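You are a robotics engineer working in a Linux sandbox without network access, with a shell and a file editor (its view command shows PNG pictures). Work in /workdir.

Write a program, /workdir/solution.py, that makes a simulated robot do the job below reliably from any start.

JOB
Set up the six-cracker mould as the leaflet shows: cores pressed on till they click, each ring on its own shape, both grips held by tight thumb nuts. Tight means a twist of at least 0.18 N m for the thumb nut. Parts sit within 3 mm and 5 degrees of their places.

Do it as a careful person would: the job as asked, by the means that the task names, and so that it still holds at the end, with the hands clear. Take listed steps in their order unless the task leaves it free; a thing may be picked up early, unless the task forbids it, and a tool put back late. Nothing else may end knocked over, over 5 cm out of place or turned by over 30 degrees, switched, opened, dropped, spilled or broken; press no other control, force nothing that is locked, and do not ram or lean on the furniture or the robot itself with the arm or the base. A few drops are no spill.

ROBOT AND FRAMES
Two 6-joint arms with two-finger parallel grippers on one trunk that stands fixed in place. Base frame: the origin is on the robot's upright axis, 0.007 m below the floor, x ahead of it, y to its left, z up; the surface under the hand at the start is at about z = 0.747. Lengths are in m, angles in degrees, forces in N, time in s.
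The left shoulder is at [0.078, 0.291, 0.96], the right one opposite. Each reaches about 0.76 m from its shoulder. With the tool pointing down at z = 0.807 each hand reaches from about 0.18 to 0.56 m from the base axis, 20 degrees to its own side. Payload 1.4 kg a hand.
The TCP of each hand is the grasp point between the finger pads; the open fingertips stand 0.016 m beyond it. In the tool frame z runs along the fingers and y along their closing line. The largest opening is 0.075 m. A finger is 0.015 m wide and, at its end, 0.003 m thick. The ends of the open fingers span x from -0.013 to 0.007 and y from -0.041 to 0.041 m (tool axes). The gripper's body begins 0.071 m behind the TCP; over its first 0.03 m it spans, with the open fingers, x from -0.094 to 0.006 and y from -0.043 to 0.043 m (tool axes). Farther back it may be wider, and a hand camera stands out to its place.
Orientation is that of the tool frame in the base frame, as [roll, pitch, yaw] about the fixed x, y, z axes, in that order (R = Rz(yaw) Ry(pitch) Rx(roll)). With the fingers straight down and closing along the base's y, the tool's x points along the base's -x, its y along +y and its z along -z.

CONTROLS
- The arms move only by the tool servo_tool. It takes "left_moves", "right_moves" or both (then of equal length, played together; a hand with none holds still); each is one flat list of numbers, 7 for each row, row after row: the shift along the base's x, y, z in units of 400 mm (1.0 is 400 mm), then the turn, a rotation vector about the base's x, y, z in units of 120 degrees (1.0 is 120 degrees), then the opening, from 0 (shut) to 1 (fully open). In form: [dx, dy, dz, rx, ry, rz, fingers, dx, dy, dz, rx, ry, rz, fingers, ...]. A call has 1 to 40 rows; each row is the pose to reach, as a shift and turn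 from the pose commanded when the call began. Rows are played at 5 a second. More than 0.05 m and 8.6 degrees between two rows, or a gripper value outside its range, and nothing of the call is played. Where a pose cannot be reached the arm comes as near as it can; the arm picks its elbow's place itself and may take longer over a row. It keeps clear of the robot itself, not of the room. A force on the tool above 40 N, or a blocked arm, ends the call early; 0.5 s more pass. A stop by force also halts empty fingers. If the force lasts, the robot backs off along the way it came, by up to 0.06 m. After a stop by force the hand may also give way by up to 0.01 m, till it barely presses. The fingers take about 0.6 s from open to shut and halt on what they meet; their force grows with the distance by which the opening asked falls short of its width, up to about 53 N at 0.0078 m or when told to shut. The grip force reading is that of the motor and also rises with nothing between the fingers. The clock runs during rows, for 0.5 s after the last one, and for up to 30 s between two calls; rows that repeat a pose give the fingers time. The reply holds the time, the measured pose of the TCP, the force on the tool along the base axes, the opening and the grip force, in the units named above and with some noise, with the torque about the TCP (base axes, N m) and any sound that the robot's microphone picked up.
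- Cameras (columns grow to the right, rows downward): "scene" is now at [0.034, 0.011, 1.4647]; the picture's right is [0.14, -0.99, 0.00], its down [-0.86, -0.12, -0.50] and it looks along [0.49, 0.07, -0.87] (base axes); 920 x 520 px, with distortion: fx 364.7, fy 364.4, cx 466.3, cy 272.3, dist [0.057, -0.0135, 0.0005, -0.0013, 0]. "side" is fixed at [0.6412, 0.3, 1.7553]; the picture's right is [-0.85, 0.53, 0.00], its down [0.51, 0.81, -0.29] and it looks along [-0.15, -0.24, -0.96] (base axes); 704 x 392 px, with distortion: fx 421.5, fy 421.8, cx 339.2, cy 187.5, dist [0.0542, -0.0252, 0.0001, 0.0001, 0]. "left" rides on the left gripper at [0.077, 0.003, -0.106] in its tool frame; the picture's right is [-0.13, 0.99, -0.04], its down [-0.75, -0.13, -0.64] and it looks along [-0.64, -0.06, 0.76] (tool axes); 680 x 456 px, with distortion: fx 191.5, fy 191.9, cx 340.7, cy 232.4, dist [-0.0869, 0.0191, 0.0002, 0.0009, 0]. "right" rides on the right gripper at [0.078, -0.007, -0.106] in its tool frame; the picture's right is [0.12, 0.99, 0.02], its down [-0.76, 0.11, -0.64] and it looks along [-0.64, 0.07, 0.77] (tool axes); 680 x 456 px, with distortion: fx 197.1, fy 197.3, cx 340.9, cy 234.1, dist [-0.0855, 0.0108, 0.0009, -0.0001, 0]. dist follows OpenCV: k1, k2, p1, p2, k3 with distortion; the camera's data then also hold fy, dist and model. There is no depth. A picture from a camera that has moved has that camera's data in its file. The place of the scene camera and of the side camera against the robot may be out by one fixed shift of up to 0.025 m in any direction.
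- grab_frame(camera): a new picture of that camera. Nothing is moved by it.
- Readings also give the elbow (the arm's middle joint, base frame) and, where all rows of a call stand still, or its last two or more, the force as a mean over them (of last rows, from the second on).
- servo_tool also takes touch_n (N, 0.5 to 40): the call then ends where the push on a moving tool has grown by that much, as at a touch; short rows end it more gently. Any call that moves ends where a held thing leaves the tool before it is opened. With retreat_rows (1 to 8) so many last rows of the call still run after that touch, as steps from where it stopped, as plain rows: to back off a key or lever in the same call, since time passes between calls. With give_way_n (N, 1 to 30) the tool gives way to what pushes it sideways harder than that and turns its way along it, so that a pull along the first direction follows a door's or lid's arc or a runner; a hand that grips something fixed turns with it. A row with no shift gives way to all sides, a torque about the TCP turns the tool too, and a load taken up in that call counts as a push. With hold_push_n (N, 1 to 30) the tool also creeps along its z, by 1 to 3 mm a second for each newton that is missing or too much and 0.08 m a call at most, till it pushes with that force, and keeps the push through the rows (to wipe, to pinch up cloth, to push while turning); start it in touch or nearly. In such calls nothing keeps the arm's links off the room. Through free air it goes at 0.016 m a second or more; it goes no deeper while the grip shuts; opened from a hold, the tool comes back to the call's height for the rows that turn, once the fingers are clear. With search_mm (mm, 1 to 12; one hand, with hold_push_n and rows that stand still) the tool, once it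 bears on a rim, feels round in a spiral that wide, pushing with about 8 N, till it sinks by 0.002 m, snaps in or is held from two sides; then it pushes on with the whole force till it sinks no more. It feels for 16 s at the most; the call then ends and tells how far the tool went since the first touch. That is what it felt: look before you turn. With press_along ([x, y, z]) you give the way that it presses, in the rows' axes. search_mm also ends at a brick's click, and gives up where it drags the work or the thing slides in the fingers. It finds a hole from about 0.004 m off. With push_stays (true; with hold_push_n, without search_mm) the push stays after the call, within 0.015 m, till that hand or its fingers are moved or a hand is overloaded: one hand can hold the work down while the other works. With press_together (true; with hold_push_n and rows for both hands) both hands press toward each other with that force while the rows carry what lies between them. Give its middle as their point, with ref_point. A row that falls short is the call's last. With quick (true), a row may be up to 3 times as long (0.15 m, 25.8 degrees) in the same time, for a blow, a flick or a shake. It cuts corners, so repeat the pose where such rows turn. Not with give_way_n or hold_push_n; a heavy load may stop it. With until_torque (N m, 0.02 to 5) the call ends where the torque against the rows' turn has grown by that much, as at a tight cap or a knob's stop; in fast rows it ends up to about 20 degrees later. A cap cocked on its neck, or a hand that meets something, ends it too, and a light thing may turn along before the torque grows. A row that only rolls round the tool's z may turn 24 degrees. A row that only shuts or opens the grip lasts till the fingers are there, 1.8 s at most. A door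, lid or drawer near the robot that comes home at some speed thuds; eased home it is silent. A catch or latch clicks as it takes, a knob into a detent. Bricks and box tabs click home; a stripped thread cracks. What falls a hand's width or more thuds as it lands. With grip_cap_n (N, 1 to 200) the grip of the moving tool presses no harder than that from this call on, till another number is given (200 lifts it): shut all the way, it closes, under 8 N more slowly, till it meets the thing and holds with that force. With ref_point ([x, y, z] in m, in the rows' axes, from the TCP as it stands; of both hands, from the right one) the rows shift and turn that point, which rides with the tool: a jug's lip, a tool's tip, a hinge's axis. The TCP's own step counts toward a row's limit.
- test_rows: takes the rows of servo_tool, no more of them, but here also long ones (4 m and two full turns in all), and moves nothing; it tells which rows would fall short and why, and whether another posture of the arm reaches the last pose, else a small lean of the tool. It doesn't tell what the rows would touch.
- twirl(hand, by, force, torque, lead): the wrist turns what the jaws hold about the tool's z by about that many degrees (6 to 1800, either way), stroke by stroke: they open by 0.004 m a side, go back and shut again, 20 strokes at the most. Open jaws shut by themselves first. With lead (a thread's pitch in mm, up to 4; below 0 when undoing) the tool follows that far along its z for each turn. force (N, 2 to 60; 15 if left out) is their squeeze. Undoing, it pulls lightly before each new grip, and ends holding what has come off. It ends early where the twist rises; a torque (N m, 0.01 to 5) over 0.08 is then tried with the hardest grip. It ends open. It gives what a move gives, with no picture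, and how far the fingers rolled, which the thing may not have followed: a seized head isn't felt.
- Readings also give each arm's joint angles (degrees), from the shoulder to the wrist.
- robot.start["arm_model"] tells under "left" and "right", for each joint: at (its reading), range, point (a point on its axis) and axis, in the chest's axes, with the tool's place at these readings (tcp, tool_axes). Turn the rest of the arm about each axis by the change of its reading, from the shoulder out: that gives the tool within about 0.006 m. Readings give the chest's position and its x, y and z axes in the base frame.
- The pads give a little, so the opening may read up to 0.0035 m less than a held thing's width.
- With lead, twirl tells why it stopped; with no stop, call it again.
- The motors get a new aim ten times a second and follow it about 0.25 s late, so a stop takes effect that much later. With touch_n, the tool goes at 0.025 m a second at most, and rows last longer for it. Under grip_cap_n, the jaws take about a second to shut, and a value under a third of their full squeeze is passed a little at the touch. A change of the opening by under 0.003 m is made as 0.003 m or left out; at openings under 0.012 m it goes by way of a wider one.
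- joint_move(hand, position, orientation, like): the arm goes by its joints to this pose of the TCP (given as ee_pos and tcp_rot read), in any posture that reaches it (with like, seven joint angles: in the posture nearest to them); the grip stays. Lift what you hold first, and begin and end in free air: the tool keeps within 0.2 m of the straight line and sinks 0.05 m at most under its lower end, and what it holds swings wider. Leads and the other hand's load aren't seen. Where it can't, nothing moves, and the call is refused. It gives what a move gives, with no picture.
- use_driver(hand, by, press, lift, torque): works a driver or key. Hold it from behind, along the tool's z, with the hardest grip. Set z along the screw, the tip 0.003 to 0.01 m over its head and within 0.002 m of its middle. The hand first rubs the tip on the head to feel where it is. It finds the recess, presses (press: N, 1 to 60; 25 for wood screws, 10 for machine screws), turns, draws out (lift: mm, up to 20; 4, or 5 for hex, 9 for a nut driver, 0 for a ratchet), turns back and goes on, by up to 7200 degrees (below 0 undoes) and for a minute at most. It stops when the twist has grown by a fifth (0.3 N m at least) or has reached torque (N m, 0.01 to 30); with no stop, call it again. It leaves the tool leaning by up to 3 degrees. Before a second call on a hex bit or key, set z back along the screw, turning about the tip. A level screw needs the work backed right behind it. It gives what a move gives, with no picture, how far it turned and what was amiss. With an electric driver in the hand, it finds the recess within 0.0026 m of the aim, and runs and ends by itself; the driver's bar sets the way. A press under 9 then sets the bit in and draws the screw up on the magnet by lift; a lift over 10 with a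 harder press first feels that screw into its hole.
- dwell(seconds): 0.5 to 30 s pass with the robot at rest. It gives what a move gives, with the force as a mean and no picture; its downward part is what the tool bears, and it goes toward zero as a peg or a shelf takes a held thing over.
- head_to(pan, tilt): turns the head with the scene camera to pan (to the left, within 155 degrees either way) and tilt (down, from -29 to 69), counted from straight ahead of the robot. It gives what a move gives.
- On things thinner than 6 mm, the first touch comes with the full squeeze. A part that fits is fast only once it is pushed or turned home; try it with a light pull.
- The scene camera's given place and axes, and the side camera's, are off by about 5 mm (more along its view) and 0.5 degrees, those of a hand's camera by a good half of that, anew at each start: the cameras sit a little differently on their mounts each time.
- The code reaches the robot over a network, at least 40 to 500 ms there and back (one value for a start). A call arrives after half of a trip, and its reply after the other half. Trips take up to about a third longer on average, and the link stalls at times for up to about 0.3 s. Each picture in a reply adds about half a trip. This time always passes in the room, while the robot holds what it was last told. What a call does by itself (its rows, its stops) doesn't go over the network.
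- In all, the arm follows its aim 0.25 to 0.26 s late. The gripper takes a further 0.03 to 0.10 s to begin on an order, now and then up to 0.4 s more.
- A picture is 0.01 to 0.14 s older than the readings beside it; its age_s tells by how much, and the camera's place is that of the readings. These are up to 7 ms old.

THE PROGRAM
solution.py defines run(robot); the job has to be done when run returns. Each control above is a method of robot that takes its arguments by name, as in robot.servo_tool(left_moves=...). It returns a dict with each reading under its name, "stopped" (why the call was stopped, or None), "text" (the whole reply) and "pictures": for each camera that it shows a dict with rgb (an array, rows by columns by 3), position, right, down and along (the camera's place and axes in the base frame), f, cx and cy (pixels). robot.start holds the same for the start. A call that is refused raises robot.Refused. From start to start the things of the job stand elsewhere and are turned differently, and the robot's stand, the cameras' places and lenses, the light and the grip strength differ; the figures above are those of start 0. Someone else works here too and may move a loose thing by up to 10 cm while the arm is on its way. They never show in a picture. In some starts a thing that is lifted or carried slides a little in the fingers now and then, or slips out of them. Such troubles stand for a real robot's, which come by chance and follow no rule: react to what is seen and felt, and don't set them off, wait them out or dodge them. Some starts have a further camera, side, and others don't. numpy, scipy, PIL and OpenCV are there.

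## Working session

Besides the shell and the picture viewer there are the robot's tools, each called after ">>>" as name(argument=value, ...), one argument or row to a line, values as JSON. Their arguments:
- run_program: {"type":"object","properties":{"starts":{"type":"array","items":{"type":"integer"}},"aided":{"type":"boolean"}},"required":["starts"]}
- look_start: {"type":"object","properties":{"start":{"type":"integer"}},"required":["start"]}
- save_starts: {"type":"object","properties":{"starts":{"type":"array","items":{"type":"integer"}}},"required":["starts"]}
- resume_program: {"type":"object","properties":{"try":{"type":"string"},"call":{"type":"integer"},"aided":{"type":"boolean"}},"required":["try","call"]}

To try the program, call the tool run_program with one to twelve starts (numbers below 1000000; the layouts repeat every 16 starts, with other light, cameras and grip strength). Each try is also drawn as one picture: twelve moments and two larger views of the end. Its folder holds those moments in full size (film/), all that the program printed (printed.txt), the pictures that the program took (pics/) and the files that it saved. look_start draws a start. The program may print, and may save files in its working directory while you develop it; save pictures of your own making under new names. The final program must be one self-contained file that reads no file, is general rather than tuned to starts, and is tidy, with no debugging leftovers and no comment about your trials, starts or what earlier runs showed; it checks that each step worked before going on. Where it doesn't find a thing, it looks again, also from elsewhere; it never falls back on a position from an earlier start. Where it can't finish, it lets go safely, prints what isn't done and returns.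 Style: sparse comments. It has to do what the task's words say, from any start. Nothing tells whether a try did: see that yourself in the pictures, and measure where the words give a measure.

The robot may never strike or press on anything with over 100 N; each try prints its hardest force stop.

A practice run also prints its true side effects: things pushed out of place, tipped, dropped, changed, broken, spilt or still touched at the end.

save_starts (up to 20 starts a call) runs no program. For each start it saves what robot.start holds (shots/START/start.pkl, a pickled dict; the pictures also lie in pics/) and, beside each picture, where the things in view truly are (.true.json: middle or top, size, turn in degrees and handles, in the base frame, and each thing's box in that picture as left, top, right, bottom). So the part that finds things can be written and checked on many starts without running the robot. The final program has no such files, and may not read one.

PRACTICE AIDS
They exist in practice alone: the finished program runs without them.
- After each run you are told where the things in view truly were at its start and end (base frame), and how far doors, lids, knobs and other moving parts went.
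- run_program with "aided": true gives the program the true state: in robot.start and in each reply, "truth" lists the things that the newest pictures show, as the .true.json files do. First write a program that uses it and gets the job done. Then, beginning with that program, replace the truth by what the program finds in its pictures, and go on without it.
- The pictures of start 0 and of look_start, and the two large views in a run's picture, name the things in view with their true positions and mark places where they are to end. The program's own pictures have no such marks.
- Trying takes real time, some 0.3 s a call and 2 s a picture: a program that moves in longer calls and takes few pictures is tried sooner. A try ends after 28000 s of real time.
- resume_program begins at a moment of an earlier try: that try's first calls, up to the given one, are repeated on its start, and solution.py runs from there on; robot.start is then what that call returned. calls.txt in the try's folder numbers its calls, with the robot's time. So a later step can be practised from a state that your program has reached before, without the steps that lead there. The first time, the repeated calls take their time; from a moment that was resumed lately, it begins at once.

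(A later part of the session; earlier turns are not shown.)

```bash
cd /workdir && cat dev/src/f_bench.py dev/src/c_parts.py
```

```text
# ---------------------------------------------------------------- what lies where

MAP_CELL, MAP_SIZE = 0.0015, 700


class Bench:
    """The plate, the board under it and the loose parts, as last seen."""

    def __init__(self, plate, k):
        self.plate, self.k, self.parts, self.phantoms = plate, k, [], []
        self.board, self.board_half = plate @ pose(k * np.array([-0.1, 0, PLATE_FOOT])), k * np.array([0.185, 0.275])
        self.steps, self.draw, self.search_afield = leaflet_steps(k), 0.0, False
        self.corner, self.clutter = self.board[:3, 3] - MAP_CELL * MAP_SIZE / 2, None

    @property
    def seats(self):
        return [seat for step in self.steps for seat in step]

    @property
    def loose(self):
        return [part for part in self.parts if part.seat is None]

    @property
    def table(self):
        return self.board[2, 3] - self.k * BOARD_THICKNESS

    def move_plate(self, T):
        self.plate = pose([*T[:2, 3], self.plate[2, 3]], rot_z(yaw_of(T)))
        for seat in self.seats:
            if seat.part:
                seat.part.T = self.plate @ seat.place

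    def inset(self, X):
        """How far inside the board's edge these points are."""
        return (self.board_half - abs(apply(inv(self.board), X)[..., :2])).min(-1)

    def over_plate(self, X, margin=0.0):
        return (abs(apply(inv(self.plate), X)[..., :2]) < self.k * np.array([0.085, 0.16]) + margin).all(-1)

    def in_lane(self, X, part):
        """Whether this part, at these points, would be in the way when the plate is drawn up and shoves the grips ahead."""
        x, y, _ = np.moveaxis(apply(inv(self.plate), X), -1, 0)
        margin = part.half_width + (0.005 if part.kind in SIDES else 0.02)
        return (self.draw > 0) & (abs(y) < 0.16 * self.k + margin) & (-x < 0.085 * self.k + self.draw + 0.06 + margin)

    def on_brink(self, part):
        """Whether a part lies at the board's near edge or on the strip of table before it."""
        return apply(inv(self.board), part.middle)[0] < 0.003 - self.board_half[0]

    def level(self, X):
        return np.where(self.inset(X) < 0, self.table, self.board[2, 3])

    def board_corners(self, margin=0.0):
        return apply(self.board, [(*(self.board_half + margin) * s, 0) for s in ((1, 1), (-1, 1), (-1, -1), (1, -1))])

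    def solids(self, but=None):
        return [(plate_shape(self.k), self.plate)] + [(p.shape, p.T) for p in self.parts if p is not but]

    def landmarks(self):
        """What shows where the plate is: its bare pads, and the rings and grips that sit on it."""
        rings, grips = self.steps[1:3]
        shape = [pad for pad, seat in zip(pad_tops(self.k), rings) if not seat.done]
        return shape + [seat.part.body.filled(seat.place[:3, 3]) for seat in rings + grips if seat.done]

    def fit_plate(self, view, sigma, reaches, start=None):
        others = [(p.shape, p.T) for p in self.parts if not (p.seat and p.seat.done) or p.seat.small]
        fit = Fit([view], self.landmarks(), self.plate if start is None else start, sigma, others, reaches)
        snap(view, [(self.landmarks(), fit.T)], f'plate {fit.count} {fit.found:.2f}')  # dev
        return fit

    def track_plate(self, view):
        """Finds the plate again near where it was."""
        poses = [self.plate @ pose(R=rot_z(a)) for a in rad(np.arange(-12, 13, 2))]
        start = search([view], self.landmarks(), poses, 0.04)[0][1]
        fit = self.fit_plate(view, [0.01, 0.01, 1e-5, 1e-5, 1e-5, 0.05], (3, 2, 2), start)
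        if fit.merit < 0.25:
            fit = find_plate(view, self.plate[2, 3], self.k, 0.15)
        if not fit:
            raise Trouble("the plate is not to be seen")
        note('plate', mm(difference(fit.T, self.plate)), round(fit.merit, 2))  # dev
        self.move_plate(fit.T)

    def learn_colours(self, views):
        """Sets a camera's white by the grey plate, and its other colours by the things found so far."""
        def pixels(X):
            return np.vstack([v.sample(v.rgb, v.project(X))[v.sees(v.project(X))] for v in views])

        def field(xs, ys, z):
            return pixels(apply(self.plate, self.k * np.array(list(itertools.product(xs, ys, [z])))))

        def hue(rgb):
            return np.median(chroma(rgb, palette.white), 0)

        palette = views[0].palette
        grey = field(np.linspace(-0.07, 0.07, 9), (-0.12, -0.039, 0.039, 0.12), PLATE_TOP)
        palette.white = np.median((grey + 1) / (grey.mean(1, keepdims=True) + 1), 0).astype(np.float32)
        board = hue(field(np.linspace(-0.26, -0.11, 16), np.linspace(-0.22, 0.22, 30), PLATE_FOOT))
        around = field(np.linspace(-0.35, 0.2, 40), np.linspace(-0.35, 0.35, 40), PLATE_FOOT)
        table = hue(around[chroma(around, palette.white).sum(1) < -0.35])
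        palette.colours.update(board=np.array([0.85 * board, 1.15 * board]), table=np.array([0.8 * table, 1.3 * table]),
                               brown=board + [(0.28, -0.05), (0.6, 0.1)])
        for colour in ("brown", *SIDES):
            rgb = [np.zeros((0, 3))]
            for view, part in itertools.product(views, [p for p in self.parts if p.body.colour == colour]):
                X, out, _ = outline(view, part.shape, part.T, self.solids(part))
                X = X - 0.004 * out / norm(out, axis=1, keepdims=True)
                at = view.project(apply(part.T, X if part.body.wall else np.vstack([X, X / 2])))
                rgb.append(view.sample(view.rgb, at)[view.sees(at)])
            rgb = np.vstack(rgb)
            if len(rgb) > 30:
                purity = chroma(rgb, palette.white) @ (np.mean(COLOURS[colour], 0) - np.mean(COLOURS["board"], 0))
                rgb = rgb[purity > np.percentile(purity, 30 if colour in SIDES else 10)]
                shades = [hue(third) for third in np.array_split(rgb[np.argsort(rgb.sum(1))], 3)]
                pads = [field((x - 0.012, x + 0.012), (y - 0.012, y + 0.012), 0) for c, x, y in PAD_PLACES if c == colour]
                palette.colours[colour] = np.array(shades + [hue(np.vstack(pads))] if pads else [1.2 * shades[0]] + shades)
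        palette.update()
        for view in views:
            view.repaint()

    def find_board(self, view):
        """Finds where the table begins behind the plate, before it, and to both sides alike."""
        bounds = []
        for axis, signs, start, span in ((0, [1], 0.05, (-0.24, 0.24)), (0, [-1], 0.18, (-0.24, 0.24)), (1, [1, -1], 0.2, (-0.22, 0.06))):
            steps = np.arange(start, start + 0.22, 0.002)
            grid = np.full((len(steps), 80, 3), self.k * PLATE_FOOT)
            grid[..., axis], grid[..., 1 - axis] = steps[:, None] * np.resize(signs, 80), np.linspace(*span, 80)
            at = view.project(apply(self.plate, grid))
            table = (view.sample(view.likeness("table"), at) * view.sees(at)).sum(1) / (view.sees(at).sum(1) + 1)
            bounds.append(steps[np.argmax(table > 0.5 * table.max())])
        far, near, side = bounds
        self.board, self.board_half = self.plate @ pose([(far - near) / 2, 0, self.k * PLATE_FOOT]), np.array([(far + near) / 2, side])
        self.fit_board(view, 0.03, 0.0003)

    def fit_board(self, view, size_sigma=1e-5, side_sigma=0.003):
        """Fits the board's rectangle to where it borders on the table."""
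        view.maps["wood"] = 1 - view.likeness("table")
        T, half = self.board, self.board_half
        for reach in (9, 6, 3, 2):
            shape = [Prism("wood", 4, 2 * half[0], -self.k * BOARD_THICKNESS, 0, length=2 * half[1])]
            X, at, across = find_edges(view, outline(view, shape, T, self.solids()), T, reach)

            def misses(d):
                moved = apply(T @ pose([*d[:2], 0], rot_z(d[2])), X * [*(1 + d[3:] / half), 1])
                return np.r_[((view.project(moved) - at) * across).sum(1), d[:3] / [0.03, side_sigma, 0.03], d[3:] / size_sigma]

            d = least_squares(misses, np.zeros(5), loss="soft_l1", f_scale=0.3, x_scale="jac").x
            T, half = T @ pose([*d[:2], 0], rot_z(d[2])), half + d[3:]
        self.board, self.board_half = T, half

    def resting(self, view, part, pixel, R):
        """The pose of a part that rests, turned by R, with its middle at this pixel."""
        height = part.half_height if abs(R[2, 2]) > 0.5 else part.half_width
        level = self.level(view.on_level(pixel, self.board[2, 3] + height)[0])
        return pose(view.on_level(pixel, level + height)[0], R)

    def rest_sigma(self, part, T, views):
        """How freely a part may lie: flat, unless it is astride the board's edge."""
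        astride = self.inset(apply(T, part.body.points)).max() > -0.003 and self.inset(T[:3, 3]) < (0.018 if part.kind in SIDES else 0.005)
        return [0.01, 0.01, 0.004, 0.2, 0.2, 0.5] if astride else [0.01, 0.01, 0.0025 if len(views) > 1 else 0.0004, 0.003, 0.003, 0.5]

    def match(self, views, part, pixel, radius):
        """The best fit of a part near this pixel of the first view."""
        others = self.solids(part)
        found = search(views, part.shape, [self.resting(views[0], part, pixel, R) for R in part.attitudes()], radius, others)
        fits = []
        for lying in (False, True):
            for score, T in [f for f in found if (abs(f[1][2, 2]) < 0.5) == lying][:1]:
                if score > 0.2:
                    reaches = (4, 3, 2) if views[0].pixel_size(T[:3, 3]) < 0.0015 else (2, 2)
                    fits.append(Fit(views, part.shape, T, self.rest_sigma(part, T, views), others, reaches))
        return max(fits, key=lambda f: f.merit, default=None)

    def align(self, view, point):
        """Shifts the parts round a point together to where this camera sees them, then fits each."""
        near = [part for part in self.loose if part.T is not None and norm(part.middle - point) < part.body.radius + 0.085]
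        shifts = disc(0.012, 0.0015)
        scores = -5 * norm(shifts, axis=1)
        for part in near:
            scores += contrast(view, outline(view, part.shape, part.T, self.solids(part), 4), part.T, shifts, 2.5)[0]
        note('  align', len(near), mm(shifts[scores.argmax()]))  # dev
        for part in near:
            part.T = shifted(part.T, shifts[scores.argmax()])
        for part in near:
            if part.inspected:
                fit = Fit([view], part.shape, part.T, [0.002, 0.002, 1e-4, 1e-3, 1e-3, 0.1], self.solids(part), (3, 2))
                part.T = fit.T if fit.merit > 0.55 else part.T

    def unhidden(self, view, shape, T):
        return len(outline(view, shape, T, self.solids())[0]) / len(outline(view, shape, T)[0])

    def detect(self, view, kind, margin):
        """Fits of this kind of part to all that the known things leave unexplained, the best first."""
        part, fits = Part(kind, self.k, None), []
        free = view.cover(self.board_corners(margin), 0) & (view.blind == 0) & (view.likeness(part.body.colour) > (0.7 if kind == "core" else 0.5))
        for shape, T in self.solids():
            free &= ~view.cover(apply(T, shape[0].points), 1)
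        for _ in range(3):
            known = len(fits)
            solid = free.astype(np.uint8)
            if not part.body.wall:
                solid = cv2.morphologyEx(solid, cv2.MORPH_OPEN, np.ones((3, 3), np.uint8))
            for left, top, width, height, area in cv2.connectedComponentsWithStats(solid)[2][1:]:
                pixel = (left + (width - 1) / 2, top + (height - 1) / 2)
                size = view.pixel_size(view.on_level(pixel, self.board[2, 3])[0])
                if area * size ** 2 < 0.2 * part.body.radius * part.half_width:
                    continue
                fit = self.match([view], part, pixel, min(abs(size * max(width, height) / 2 - part.body.radius) + 0.008, 0.07))
                apart = fit and all(norm(fit.T[:3, 3] - other.T[:3, 3]) > 1.6 * part.half_width for other in fits + self.parts)
                if apart and fit.merit > 0.3 and not self.over_plate(fit.T[:3, 3]) and self.unhidden(view, part.shape, fit.T) > 0.5:
                    fits.append(fit)
                    free &= ~view.mask(apply(fit.T, part.body.points), 1)
                else:
                    free[top:top + height, left:left + width] &= width * height > 2500
            if len(fits) == known:
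                break
        return sorted(fits, key=lambda f: -f.merit)

    def missing(self, kind):
        return COUNTS[kind] - sum(part.kind == kind for part in self.parts)

    def add_missing(self, view, margin, least=0.3):
        for kind in COUNTS:
            for fit in self.detect(view, kind, margin) if self.missing(kind) else []:
                doubted = any(norm(fit.T[:3, 3] - place) < 0.015 for place in self.phantoms)
                if fit.merit > (0.6 if doubted else least) and self.missing(kind):
                    self.parts.append(Part(kind, self.k, fit.T))
                    self.parts[-1].merit = fit.merit  # dev

    def survey(self, view):
        """Finds the loose parts anew. What a hand has seen from near by stands unless this picture tells otherwise."""
        before = [part for part in self.loose if view.sees(view.project(part.points)).mean() > 0.5]
        self.parts = [part for part in self.parts if part not in before]
        self.add_missing(view, 0.05)
        if self.search_afield:
            self.add_missing(view, 0.16, 0.45)
        found = self.loose
        for old, new in sorted(itertools.product(before, found), key=lambda pair: norm(pair[0].middle - pair[1].middle)):
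            if old in before and new in found and old.kind == new.kind and norm(old.middle - new.middle) < 0.013:
                before.remove(old)
                found.remove(new)
                self.parts[self.parts.index(new)] = old
                old.inspected &= not old.lying
                if not old.verified or not old.inspected:
                    old.T = new.T
        for old in before:
            old.inspected = old.kind != "core"
            if self.missing(old.kind):
                self.parts.append(old)

    def map_clutter(self, view):
        """What is not bare table counts as low where it lies beside the board, and as tall where it is large and behind it."""
        X = np.dstack([np.moveaxis(np.indices((MAP_SIZE, MAP_SIZE)), 0, -1) * MAP_CELL + self.corner[:2],
                       np.full((MAP_SIZE, MAP_SIZE), self.table)])
        known = view.cover(self.board_corners(0.004), 1)
        for shape, T in self.solids():
            known |= view.mask(apply(T, shape[0].points), 3)
        taken = (view.sample(np.maximum(view.likeness("table"), known), view.project(X)) < 0.5).astype(np.uint8)
        depth = apply(inv(self.board), X)[..., 0] / self.board_half[0]
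        remote = self.inset(X) < -0.035
        for part in self.loose:
            remote &= norm((X - part.middle)[..., :2], axis=-1) > part.body.radius + 0.025
        low = (cv2.morphologyEx(taken, cv2.MORPH_OPEN, np.ones((5, 5))) > 0) & (depth > -1)
        tall = (cv2.morphologyEx(taken, cv2.MORPH_OPEN, np.ones((25, 25))) > 0) & (depth > 0.7)
        trunk = (abs(X) < TRUNK_CORNER).all(-1)
        self.clutter = self.table + np.select([tall, trunk, low, remote & (depth > -1)], [0.3, 0.09, 0.045, 0.025])

    def relief(self, but=None):
        """The height of the highest thing over each cell of the map."""
        bodies = [self.board_corners()] + [part.points for part in self.parts if part is not but]
        bodies += [apply(self.plate, prism.points) for prism in plate_shape(self.k) + plate_fittings(self.k)]
        heights = np.zeros((MAP_SIZE, MAP_SIZE))
        for X in sorted(bodies, key=lambda X: X[:, 2].max()):
            hull = cv2.convexHull(((X - self.corner)[:, 1::-1] / MAP_CELL).round().astype(np.int32))
            cv2.fillConvexPoly(heights, hull, round(X[:, 2].max(), 3))
        return np.maximum(heights, self.clutter)


# ---------------------------------------------------------------- the parts, at their nominal size

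PAD_PLACES = [("green", 0.040, 0.078), ("pink", 0.040, 0.0), ("yellow", 0.040, -0.078),
              ("yellow", -0.040, 0.078), ("pink", -0.040, 0.0), ("green", -0.040, -0.078)]
SIDES = {"green": 4, "pink": 6, "yellow": 32}
PAD_WIDTH = {"green": 0.0408, "pink": 0.0429, "yellow": 0.0444}
PAD_TURN = {"green": 0.0, "pink": np.pi / 6, "yellow": 0.0}
RING_WIDTH = {"green": 0.052, "pink": 0.054, "yellow": 0.0566}
PLATE_TOP, PLATE_FOOT, PIN_TOP, STUD_TOP, STUD_Y, DOWEL_X = -0.007, -0.022, 0.012, 0.025, 0.146, 0.045
BOARD_THICKNESS, NUT_TRAVEL = 0.009, 0.005
FIRM_TWIST = 0.28  # beyond the joints' friction: well over the 0.18 N m asked for
COUNTS = {"grip": 2, "green": 2, "pink": 2, "yellow": 2, "nut": 2, "core": 6}
SYMMETRY = {"grip": 180, "green": 90, "pink": 60}


def part_shape(kind, k):
    """A loose part about its middle, as it stands in the mould. A core's hole is at its lower end."""
    if kind == "core":
        return [Prism("white", 24, k * 0.018, k * -0.013, k * 0.013, bevel=k * 0.0022)]
    if kind == "nut":
        return [Prism("yellow", 24, k * 0.026, k * -0.003, k * 0.0075, bevel=k * 0.0025)]
    if kind == "grip":
        return [Prism("brown", 4, k * 0.130, k * -0.010, k * 0.010, length=k * 0.036)]
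    return [Prism(kind, SIDES[kind], k * RING_WIDTH[kind], k * -0.010, k * 0.010, k * 0.0027, turn=PAD_TURN[kind])]


def plate_shape(k):
    return [Prism("white", 4, k * 0.17, k * PLATE_FOOT, k * PLATE_TOP, length=k * 0.32)]


def pad_tops(k):
    """The coloured tops, in the plate's frame: origin between them, x away from the robot."""
    return [Prism(c, SIDES[c], k * PAD_WIDTH[c], 0, 0, centre=(k * x, k * y), turn=PAD_TURN[c]) for c, x, y in PAD_PLACES]


def plate_fittings(k):
    """What stands on the plate: pads, pins, dowels and studs."""
    posts = [(x, y, PIN_TOP) for _, x, y in PAD_PLACES]
    posts += [(x, y, PIN_TOP if x else STUD_TOP) for x in (-DOWEL_X, 0, DOWEL_X) for y in (-STUD_Y, STUD_Y)]
    return pad_tops(k) + [Prism("white", 8, k * 0.006, 0, k * top, centre=(k * x, k * y)) for x, y, top in posts]


class Part:
    """A part to be put in. It is inspected once it is known which way up it lies, and verified once a hand has seen it."""

    def __init__(self, kind, k, T):
        self.kind, self.shape, self.T = kind, part_shape(kind, k), T
        self.body = self.shape[0]
        self.half_height = k * 0.0075 if kind == "nut" else self.body.high
        self.half_width = self.body.offsets.min()
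        self.bulk = self.body.points * [1, 1, 0] + np.sign(self.body.points) * self.half_height * UP
        self.pinch = UP * (0.0105 - self.half_height if kind == "nut" else 0.003)
        self.azimuths = rad(np.arange(0, 360, SYMMETRY.get(kind, 15)))
        self.seat, self.inspected, self.verified, self.failures = None, kind != "core", False, 0

    @property
    def middle(self):
        return self.T[:3, 3]

    @property
    def lying(self):
        return abs(self.T[2, 2]) < 0.5

    @property
    def upright(self):
        return self.T[2, 2] >= 0.5

    @property
    def points(self):
        return apply(self.T, self.bulk)

    def attitudes(self):
        """The ways in which it may rest, as far as is known."""
        if not self.inspected:
            return [np.eye(3)] + [rot_z(a) @ rot_y(np.pi / 2) for a in rad(np.arange(0, 180, 15))]
        if self.kind != "core":
            return [rot_z(a) for a in rad(np.arange(0, SYMMETRY.get(self.kind, 1), 5 if self.kind == "grip" else 10))]
        if self.lying:
            return [rot_z(angle_of(self.T[:, 2]) + a) @ rot_y(np.pi / 2) for a in rad(np.arange(-45, 46, 15))]
        return [rot_x(0 if self.upright else np.pi)]

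    def settle(self, level):
        """It has been left on a surface, where it rocks onto its nearest face."""
        if self.lying:
            R, height = rot_z(angle_of(self.T[:, 2])) @ rot_y(np.pi / 2), self.half_width
        else:
            R, height = rot_z(yaw_of(self.T)), self.half_height
        self.T, self.inspected = pose([*self.middle[:2], level + height], R), self.kind != "core"


class Seat:
    """Where a part goes on the plate. It meets its pin, pad or stud at entry above that, and is clear of all at clear."""

    def __init__(self, kind, k, place, entry, clear):
        self.kind, self.place, self.entry, self.clear = kind, pose(k * np.array(place)), k * entry, k * clear
        self.part, self.done = None, False
        self.small = kind in ("core", "nut")
        self.sunk = 0.55 * self.entry if self.small else 0.0026
        self.tries = np.tile([0, 0, 0, 1, -1, 0, 2, -2, 3, -3], 2 if kind == "nut" else 1) * (0.0007 if kind == "nut" else 0.0012)

    @property
    def finished(self):
        """Whether there is nothing more to do here: the part is home, or it is in and has been tried often enough."""
        return self.done or self.part is not None and self.part.failures > 3

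    def vacate(self):
        self.part.seat, self.part, self.done = None, None, False

    def hand_for(self, plate, T, hold):
        """The hand pose near T at which a part, held so, is in this seat."""
        goal = plate @ self.place
        off = inv(goal) @ T @ hold
        if tilt_of(off) > rad(14):
            raise Trouble(f"a {self.kind} has turned in the fingers")
        turn = np.cross(off[:3, 2], UP) - UP * (wrap(yaw_of(off), rad(SYMMETRY[self.kind])) if self.kind in SYMMETRY else 0)
        R = rot(goal[:3, :3] @ turn) @ T[:3, :3]
        return pose(goal[:3, 3] - R @ hold[:3, 3], R)

    def __str__(self):
        x, y = np.sign(self.place[:2, 3]).astype(int)
        return f"{['', 'far ', 'near '][x]}{['middle', 'left', 'right'][y]} {self.kind}{' ring' * (self.kind in SIDES)}"


def leaflet_steps(k):
    return [[Seat("core", k, (x, y, 0.013), 0.0098, 0.010) for _, x, y in PAD_PLACES],
            [Seat(colour, k, (x, y, 0.003), 0.007, 0.033) for colour, x, y in PAD_PLACES],
            [Seat("grip", k, (0, y, 0.003), 0.031, 0.032) for y in (STUD_Y, -STUD_Y)],
            [Seat("nut", k, (0, y, 0.0258), 0.0064, 0.007) for y in (STUD_Y, -STUD_Y)]]


def darkest_spot(view, T, spots, inner, outer):
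    """The spot at which circles of the inner radii are darkest against those of the outer ones, and by what share."""
    circle = np.array([heading(a) for a in rad(np.arange(0, 360, 20))])
    hole, rim = (np.log(view.sample(view.rgb, view.project(apply(T, spots[:, None] + np.vstack([r * circle for r in radii]))))[..., 1] + 5)
                 for radii in (inner, outer))
    depth = np.minimum(rim, np.percentile(rim, 30, axis=1, keepdims=True)).mean(1) - hole.mean(1)
    return spots[depth.argmax()], 1 - np.exp(-depth.max())


def hole_darkness(view, core):
    """Which end of a core the camera sees, how squarely, and how much darker than its rim the middle of that end is."""
    eye, r = apply(inv(core.T), view.eye), core.half_width
    end = np.sign(eye[2])
    darkness = darkest_spot(view, core.T, disc(0.003, 0.0007, [end * core.half_height]), (0.1 * r, 0.22 * r), (0.65 * r,))[1]
    return end, (abs(eye[2]) - core.half_height) / norm(eye), darkness


def find_bore(view, nut, T):
    """A nut's pose, shifted across the line of sight to where its bore shows."""
    spot, darkness = darkest_spot(view, T, disc(0.006, 0.0005, [nut.half_height]), (0.001, 0.002), (0.0055,))
    spots = apply(T, disc(0.005, 0.0003) + spot)
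    light = view.sample(view.rgb, view.project(spots))[:, 1]
    dark, bright = np.percentile(light, (10, 65))
    sight = np.average(spots, 0, np.clip(0.7 - (light - dark) / (bright - dark + 1), 1e-6, 0.4)) - view.eye
    mouth = apply(T, nut.half_height * UP) - view.eye
    return shifted(T, sight * norm(mouth) / norm(sight) - mouth), darkness


def find_plate(view, z, k, slack, others=()):
    """Pose of the plate from any two of its pads, or None. slack: how wrong the camera's pose may be, about 0.1 to 1."""
    shape, spots = pad_tops(k), {}
    for colour in SIDES:
        centres, areas = view.blobs(colour, 25)
        places = view.on_level(centres, z) if len(centres) else np.zeros((0, 3))
        spots[colour] = [p for p, a in zip(places, areas) if 0.1 < a * (view.pixel_size(p) / 0.04) ** 2 < 4]
    guesses = []
    for (c1, *p1), (c2, *p2) in itertools.combinations(PAD_PLACES, 2):
        model = k * np.array([p1 + [0], p2 + [0]])
        for a, b in itertools.product(spots[c1], spots[c2]):
            stretch = norm(b - a) / norm(model[1] - model[0])
            R = rot_z(angle_of(b - a) - angle_of(model[1] - model[0]))
            if abs(stretch - 1) < 0.1 + 0.25 * slack and R[0, 0] > 0:
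                origin = (a + b) / 2 - stretch * R @ model.mean(0)
                pads = [(c, origin + stretch * k * R @ [x, y, 0]) for c, x, y in PAD_PLACES]
                support = sum(max([0] + [1 - norm(p - s) / 0.025 for s in spots[c]]) for c, p in pads)
                guesses.append((support, pose(view.eye + (origin - view.eye) / stretch, R)))
    sigma = [0.05, 0.05, 0.05, 0.08 * slack, 0.08 * slack, 0.2]
    reaches = (10, 7, 5, 3, 2) if slack > 0.5 else (5, 3, 2)
    fits = [Fit([view], shape, T, sigma, others, reaches) for support, T in sorted(guesses, key=lambda g: -g[0])[:3] if support > 2.4]
    best = max(fits, key=lambda f: f.share, default=None)
    return best if best and best.share > 0.35 else None
```

```bash
cd /workdir && cat dev/src/d_arm.py dev/src/a_geometry.py
```

```text
# ---------------------------------------------------------------- arms

STIFFNESS = np.array([80.0, 80, 80, 10, 10, 10])
FULL_GAP = 0.075
SLIDING_LAG = rad([0.24, 0.8, 0.2, 0.2, 0.38, 0.34])
FINGER = np.array([(0.007, 0, 0.015), (-0.004, 0, 0.015), (0.007, 0.003, 0.015), (0.009, 0.022, -0.057),
                   (0.009, 0.023, -0.072), (0.009, 0, -0.072), (-0.06, 0, -0.07), (-0.06, 0.023, -0.07)])
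PALM = np.array(list(itertools.product((0.008, -0.09), (-0.045, 0.045), (-0.068, -0.11))))
WRIST_BLOCK = np.array(list(itertools.product((-0.012, -0.075), (-0.032, 0.032), (-0.10, -0.19))))


def weight_torques(q):
    """Rough torque of gravity on the pitching joints and the wrist."""
    upper, fore, hand = q[1], q[1] + q[2], q[1] + q[2] + q[3]
    wrist = 1.3 * np.sin(hand) - 0.07 * np.cos(hand)
    elbow = wrist + 4.1 * np.sin(fore - 0.24)
    return np.array([0, elbow + 7 * np.sin(upper), elbow, wrist, 0.5 * np.sin(q[4]) * np.cos(hand), 0])


def camera_pose(picture):
    u, _, v = np.linalg.svd(np.array([picture["right"], picture["down"], picture["along"]], float).T)
    return pose(picture["position"], u @ v)


def servo(paths, may_stop=False, **options):
    """Plays a list of joint aims for each of one or two arms."""
    arms = list(paths)
    paths = {arm: np.clip(paths[arm], JOINT_MIN + 0.005, JOINT_MAX - 0.005) for arm in arms}
    for first in range(0, len(paths[arms[0]]), 40):
        moves = {arm.name + "_moves": arm.rows(paths[arm][first:first + 40]) for arm in arms}
        reply = arms[0].robot.servo_tool(**moves, **options)
        fell_short = "out of reach" in reply["text"]
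        for arm in arms:
            arm.aim = np.array(paths[arm][first:first + 40][-1])
            arm.read(reply)
            if reply["stopped"] or fell_short:
                arm.aim, arm.aim_known = arm.q.copy(), False
        if fell_short:
            raise Trouble("a move fell short")
        if reply["stopped"]:
            if not may_stop:
                raise Trouble(reply["stopped"])
            break
    return reply


class Arm:
    """One arm. Its joints are soft: aim is what they are told, q what the motors read, tool where the hand truly is."""

    def __init__(self, robot, name):
        self.robot, self.name, self.side = robot, name, {"left": -1, "right": 1}[name]
        self.root = arm_root(self.side)
        self.errors, self.lag = np.zeros(24), SLIDING_LAG.copy()
        self.held, self.hold, self.sounds = None, None, []
        self.palette, self.mount = Palette(), None
        self.read(robot.start)
        self.aim, self.aim_known = self.q.copy(), False
        self.opening = FULL_GAP

    def read(self, reply):
        def value(key):
            return np.array(reply[f"{self.name}_{key}"], float)

        q = rad(np.delete(value("joint angles"), 2) - [0, 0, 0, 0, 90, 0])
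        T = pose(value("ee_pos"), Rotation.from_euler("xyz", value("tcp_rot"), degrees=True).as_matrix())
        weight = np.array([10.0, 10, 10, 1, 1, 1])
        A = np.vstack([jacobian(self.side, q, T[:3, 3]) * weight[:, None], np.eye(6)])
        self.q = q + np.linalg.lstsq(A, np.r_[weight * difference(T, forward(self.side, q)), np.zeros(6)], rcond=None)[0]
        self.gap, self.twist = float(value("finger_gap")), value("torque")[2]
        self.sounds += [line for line in reply["text"].splitlines() if line.startswith("heard")]
        if self.held:
            self.held.T = self.tool @ self.hold

    @property
    def drive(self):
        return np.clip((self.aim - self.q) / rad(0.1), -1, 1)

    @property
    def camera_mount(self):
        return twisted(self.mount, self.errors[6:12])

    def joint_error(self, q, drive):
        """True angles minus readings: offsets, backlash and bending under the arm's weight."""
        offset, _, backlash, bending = self.errors.reshape(4, 6)
        return offset - backlash * drive + bending * weight_torques(q)

    def true_pose(self, q, drive=0):
        return forward(self.side, q + self.joint_error(q, drive))

    @property
    def tool(self):
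        return self.true_pose(self.q, self.drive)

    def pinch_jacobian(self, q):
        return jacobian(self.side, q + self.joint_error(q, 0), apply(self.true_pose(q), PINCH))[:3]

    def bearing(self, point):
        return angle_of(point[:3] - self.root)

    def distance(self, point):
        return norm((point[:3] - self.root)[:2])

    def spare(self, T, opening=0.0):
        """The angle left to the nearest joint limit at each of these poses; nearness to the robot's body counts likewise."""
        q = inverse(self.side, T) - self.errors[:6]
        joints = (np.minimum(q - JOINT_MIN, JOINT_MAX - q) * [1, 1, 0.5, 1, 1, 1]).min(-1)
        return np.nan_to_num(np.minimum(joints, 6 * body_clearance(self.side, q, opening)), nan=-1.0)

    def solve(self, T, drive=0):
        if self.spare(T) < rad(-2.5):
            raise Trouble("a pose is out of reach")
        q = inverse(self.side, T)
        return q - self.joint_error(q, drive)

    def rows(self, path):
        start = forward(self.side, self.aim)
        steps = [difference(forward(self.side, q), start) for q in path]
        return [float(x) for d in steps for x in (*d[:3] / 0.4, *deg(d[3:]) / 120, self.opening / FULL_GAP)]

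    def line(self, start, end, speed=0.2, least=1):
        """Joint aims from start to end, at up to speed metres a second and easing in and out."""
        poses = [forward(self.side, q) for q in np.linspace(start, end, 9)]
        steps = np.array([difference(b, a) for a, b in zip(poses, poses[1:])])
        length = 8 * max(norm(steps[:, :3], axis=1).max(), 0.3 * norm(steps[:, 3:], axis=1).max())
        count = max(int(np.ceil(1.25 * length / (0.2 * speed))), least)
        return [start + (t - 0.25 * np.sin(2 * np.pi * t) / (2 * np.pi)) * (end - start) for t in np.arange(1, count + 1) / count]

    def reset_aim(self):
        """After a stop the aim is unknown; a joint move to where the arm stands sets it anew."""
        if self.aim_known:
            return
        T = forward(self.side, self.q)
        try:
            reply = self.robot.joint_move(hand=self.name, position=T[:3, 3].tolist(),
                                          orientation=Rotation.from_matrix(T[:3, :3]).as_euler("xyz", degrees=True).tolist())
        except self.robot.Refused:
            return
        self.aim, self.aim_known = self.q.copy(), not reply["stopped"]
        self.read(reply)

    def swing(self, *stations):
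        self.reset_aim()
        servo({self: [q for a, b in zip((self.aim,) + stations, stations) for q in self.line(a, b)]})
        self.aim_known &= abs(self.aim - self.q).max() < rad(2.2)
        if not self.aim_known: note('  DESYNC', self.robot.n, deg(self.aim - self.q).round(1))  # dev

    def descent(self, q):
        """A step of the joints that lowers the pinch straight by 3 cm with every joint turning, so that none sticks."""
        J, step, give = self.pinch_jacobian(q), rad([1.0, 2.8, 2.3, 0, 0, 2.0]), np.array([0.01, 1, 1, 100, 100, 0.01])
        return step + give * (J.T @ np.linalg.solve(J * give @ J.T, -0.03 * UP - J @ step))

    def above(self, q, height):
        for _ in range(3):
            q = q - self.descent(q) * height / 0.09
        return q

    def land(self, T, height=0.03, free=False):
        """Comes down to a pose from straight above it, allowing for the joints' friction. free: it meets nothing there."""
        self.reset_aim()
        way = np.clip(self.descent(self.solve(T)) / (2 * self.lag), -1, 1)
        goal = self.solve(T, way)
        path = self.line(self.aim, self.above(goal, height), 0.1, 4 if abs(self.gap - self.opening) > 0.01 and not self.held else 2)
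        path += [self.above(goal, h) + way * self.lag for h in np.linspace(height, 0, int(height / 0.0075 + 1.5))[1:]]
        servo({self: path})
        if free:
            self.lag = np.clip(self.lag + 0.15 * way * (goal - self.q), 0.4 * SLIDING_LAG, 1.8 * SLIDING_LAG)

    def rise(self, height):
        self.reset_aim()
        way = np.clip(self.descent(self.q) / (2 * self.lag), -1, 1)
        servo({self: [self.above(self.q, h) - way * self.lag for h in np.linspace(0, height, int(height / 0.01 + 2))[1:]]})

    def pushing(self, q, force):
        """The aim at which the arm, held up at q, bears straight down with this force."""
        return q - self.pinch_jacobian(q)[2] * force / STIFFNESS

    def bear(self, q, force, may_stop=False):
        return servo({self: self.line(self.aim, self.pushing(q, force), 0.1, 3)}, may_stop)

    def wiggle(self, T, force):
        """Bears down lightly at T while it twists the held part to and fro and pushes it round with growing force."""
        middle, path = (T @ self.hold)[:3, 3], []
        for i, size in enumerate(np.r_[np.linspace(0.2, 1, 26), 0.5, 0]):
            turn = pose(middle, rot_z(rad(3) * np.sin(np.pi * (i + 1) / 2))) @ pose(-middle)
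            q = self.solve(turn @ T)
            path.append(q + self.pinch_jacobian(q).T @ (force * size * heading(0.7 * i) - 2.5 * UP) / STIFFNESS)
        servo({self: self.line(self.aim, path[0]) + path[1:]})

    def relax(self, opening=None):
        """Takes the load off what the hand touches, and then opens if told to."""
        self.reset_aim()
        servo({self: self.line(self.aim, self.q, 0.1, 2)})
        if opening:
            self.fingers(opening)

    def leading(self, T, distance, goal, direction):
        """The aim that leads the hand from T along a direction; beyond the goal it only adds to the force."""
        q = self.solve(shifted(T, min(distance, max(goal, 0)) * direction))
        return q + self.pinch_jacobian(q).T @ (direction * 500 * max(distance - max(goal, 0), 0) + UP) / STIFFNESS

    def grips(self, part):
        return abs(self.gap + 0.001 - 2 * part.half_width) < 0.0035

    def tracing(self, poses, force=0):
        """Aims that lead the hand through these poses against its friction."""
        qs = np.array([self.solve(T) for T in poses])
        ways = np.clip(np.gradient(qs, axis=0) / rad(0.1), -1, 1)
        path = [self.pushing(q, force) + way * self.lag for q, way in zip(qs, ways)]
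        return self.line(self.aim, path[0]) + path[1:]

    def fingers(self, opening, force=200):
        self.opening = float(np.clip(opening, 0, FULL_GAP))
        servo({self: [self.aim] * 3}, grip_cap_n=force)

    def shoot(self):
        picture = self.robot.grab_frame(camera=self.name)["pictures"][self.name]
        if self.mount is None:
            self.mount = inv(forward(self.side, self.q)) @ camera_pose(picture)
        return picture, self.q, self.drive, self.gap

    def view(self, picture, q, drive, gap):
        tool = self.true_pose(q, drive)
        view = View(picture, tool @ self.camera_mount, self.palette)
        view.tool = tool
        for side in (-1, 1):
            view.hide(apply(tool, (FINGER + [0, gap / 2, 0]) * [1, side, 1]), 2)
        for block in (PALM, WRIST_BLOCK):
            view.hide(apply(tool, block), 4)
        return view

    def look(self):
        return self.view(*self.shoot())
"""Sets up the six-cracker mould: cores, rings, grips and thumb nuts, in the leaflet's order."""
import contextlib
import functools
import itertools
from collections import namedtuple

import cv2
import numpy as np
from scipy.linalg import block_diag
from scipy.ndimage import gaussian_filter1d
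from scipy.optimize import least_squares
from scipy.spatial import ConvexHull
from scipy.spatial.transform import Rotation

rad, deg, norm = np.radians, np.degrees, np.linalg.norm
UP = np.array([0.0, 0.0, 1.0])


class Trouble(Exception):
    """A step did not work; it may be tried again."""


# ---------------------------------------------------------------- poses

def rot_about(axis, a):
    R, i, j = np.zeros(np.shape(a) + (3, 3)), (axis + 1) % 3, (axis + 2) % 3
    c, s = np.cos(a), np.sin(a)
    R[..., axis, axis], R[..., i, i], R[..., j, j], R[..., j, i], R[..., i, j] = 1, c, c, s, -s
    return R


rot_x, rot_y, rot_z = (functools.partial(rot_about, axis) for axis in range(3))


def rot(vector):
    return cv2.Rodrigues(np.array(vector, float))[0]


def rotvec(R):
    return Rotation.from_matrix(R).as_rotvec()


def pose(p=(0, 0, 0), R=np.eye(3)):
    T = np.zeros(np.broadcast_shapes(np.shape(p)[:-1], R.shape[:-2]) + (4, 4))
    T[..., :3, :3], T[..., :3, 3], T[..., 3, 3] = R, p, 1
    return T


def inv(T):
    return pose(-T[:3, :3].T @ T[:3, 3], T[:3, :3].T)


def apply(T, X):
    return np.asarray(X, float) @ np.swapaxes(T[..., :3, :3], -1, -2) + (T[:3, 3] if T.ndim == 2 else T[..., None, :3, 3])


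def shifted(T, d):
    return pose(T[..., :3, 3] + d, T[..., :3, :3])


def wrap(a, period=2 * np.pi):
    return (a + period / 2) % period - period / 2


def heading(a):
    return np.array([np.cos(a), np.sin(a), 0.0])


def angle_of(v):
    return np.arctan2(v[1], v[0])


def yaw_of(T):
    return angle_of(T[:, 0])


def tilt_of(T):
    return np.arccos(np.clip(T[2, 2], -1, 1))


PINCH = np.array([0.001, 0, 0.008])


def hand_pose(point, azimuth, lean, roll=0.0):
    """The hand that pinches at a point: fingers leaning towards the azimuth, camera behind them. Takes arrays."""
    angles = np.stack(np.broadcast_arrays(azimuth, np.pi - lean, roll), -1)
    R = Rotation.from_euler("ZYZ", angles.reshape(-1, 3)).as_matrix().reshape(angles.shape + (3,))
    return pose(point - R @ PINCH, R)


def azimuth_of(T):
    return angle_of(T[:, 1]) - np.pi / 2


# ---------------------------------------------------------------- arm kinematics

JOINT_MIN = rad([-120, -45, 24, -87, -87, -117])
JOINT_MAX = rad([120, 115, 160, 87, 87, 117])
UPPER_ARM, FOREARM, WRIST = 0.264, np.array([-0.06, 0, 0.245]), 0.074
TOOL = np.array([0.044, 0, 0.1663])


TRUNK_CORNER = np.array([0.135, 0.402, 0.834])


def arm_root(side):
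    return np.array([0.06, -0.3 * side, 0.96])


def chain(side, q):
    """Tool pose, and the axis and a point of each joint, for one or many postures."""
    q = np.moveaxis(q, -1, 0)
    R = rot_z(side * q[0])
    points = [arm_root(side)]
    axes = [side * UP] + [R[..., 1]] * 3
    for link, angle in (([0.02, 0, 0], q[1]), ([0, 0, UPPER_ARM], q[2]), (FOREARM, q[3])):
        points.append(points[-1] + R @ link)
        R = R @ rot_y(angle)
    points += [points[-1] + WRIST * R[..., 2]] * 2
    axes.append(side * R[..., 0])
    R = R @ rot_x(side * q[4])
    axes.append(side * R[..., 2])
    R = R @ rot_z(side * q[5])
    return pose(points[-1] + R @ TOOL, R), axes, points


def forward(side, q):
    return chain(side, q)[0]


def jacobian(side, q, point):
    _, axes, points = chain(side, q)
    return np.hstack([np.cross(axes, point - points), axes]).T


def body_clearance(side, q, opening):
    """How much nearer the robot would let the hand, taken as a few balls, come to its trunk or its shoulder."""
    balls = np.array([(x, s * y, z, r) for s in (-1, 1) for x, y, z, r in (
        (0.084, 0.007, -0.137, 0.024), (-0.008, 0.004 + opening / 2, -0.027, 0.036), (-0.071, 0, -0.08, 0.046), (-0.011, 0.029, -0.088, 0.033))])
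    X = apply(forward(side, q), balls[:, :3])
    trunk, off = np.maximum(abs(X) - TRUNK_CORNER - [0.017, 0.02, 0.037], 0), X - arm_root(side)
    shoulder = np.hypot(np.maximum(norm(off[..., :2], axis=-1) - 0.049, 0), np.maximum(off[..., 2] - 0.063, 0))
    return (np.minimum(norm(trunk, axis=-1), shoulder) - balls[:, 3]).min(-1)


def inverse(side, T):
    """Elbow-up joint angles for one or many tool poses; NaN where a pose is too far."""
    x, y, z = np.moveaxis(T[..., :3, 3] - T[..., :3, :3] @ TOOL - arm_root(side), -1, 0)
    base = np.arctan2(y, x)
    c, s = np.cos(base)[..., None], np.sin(base)[..., None]
    ahead, across = c * T[..., 0, :3] + s * T[..., 1, :3], c * T[..., 1, :3] - s * T[..., 0, :3]
    pitch = np.arctan2(ahead[..., 2], T[..., 2, 2]) % (2 * np.pi)
    r, z = np.hypot(x, y) - 0.02 - WRIST * np.sin(pitch), z - WRIST * np.cos(pitch)
    fore = norm(FOREARM)
    c = (r * r + z * z - UPPER_ARM ** 2 - fore ** 2) / (2 * UPPER_ARM * fore)
    bend = np.arccos(np.where(abs(c) <= 1, c, np.nan))
    shoulder = np.arctan2(r, z) - np.arctan2(fore * np.sin(bend), UPPER_ARM + fore * c)
    elbow = bend + np.arctan2(-FOREARM[0], FOREARM[2])
    return np.stack([side * base, shoulder, elbow, pitch - shoulder - elbow, -side * np.arcsin(np.clip(across[..., 2], -1, 1)),
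                     side * np.arctan2(across[..., 0], across[..., 1])], -1)
```

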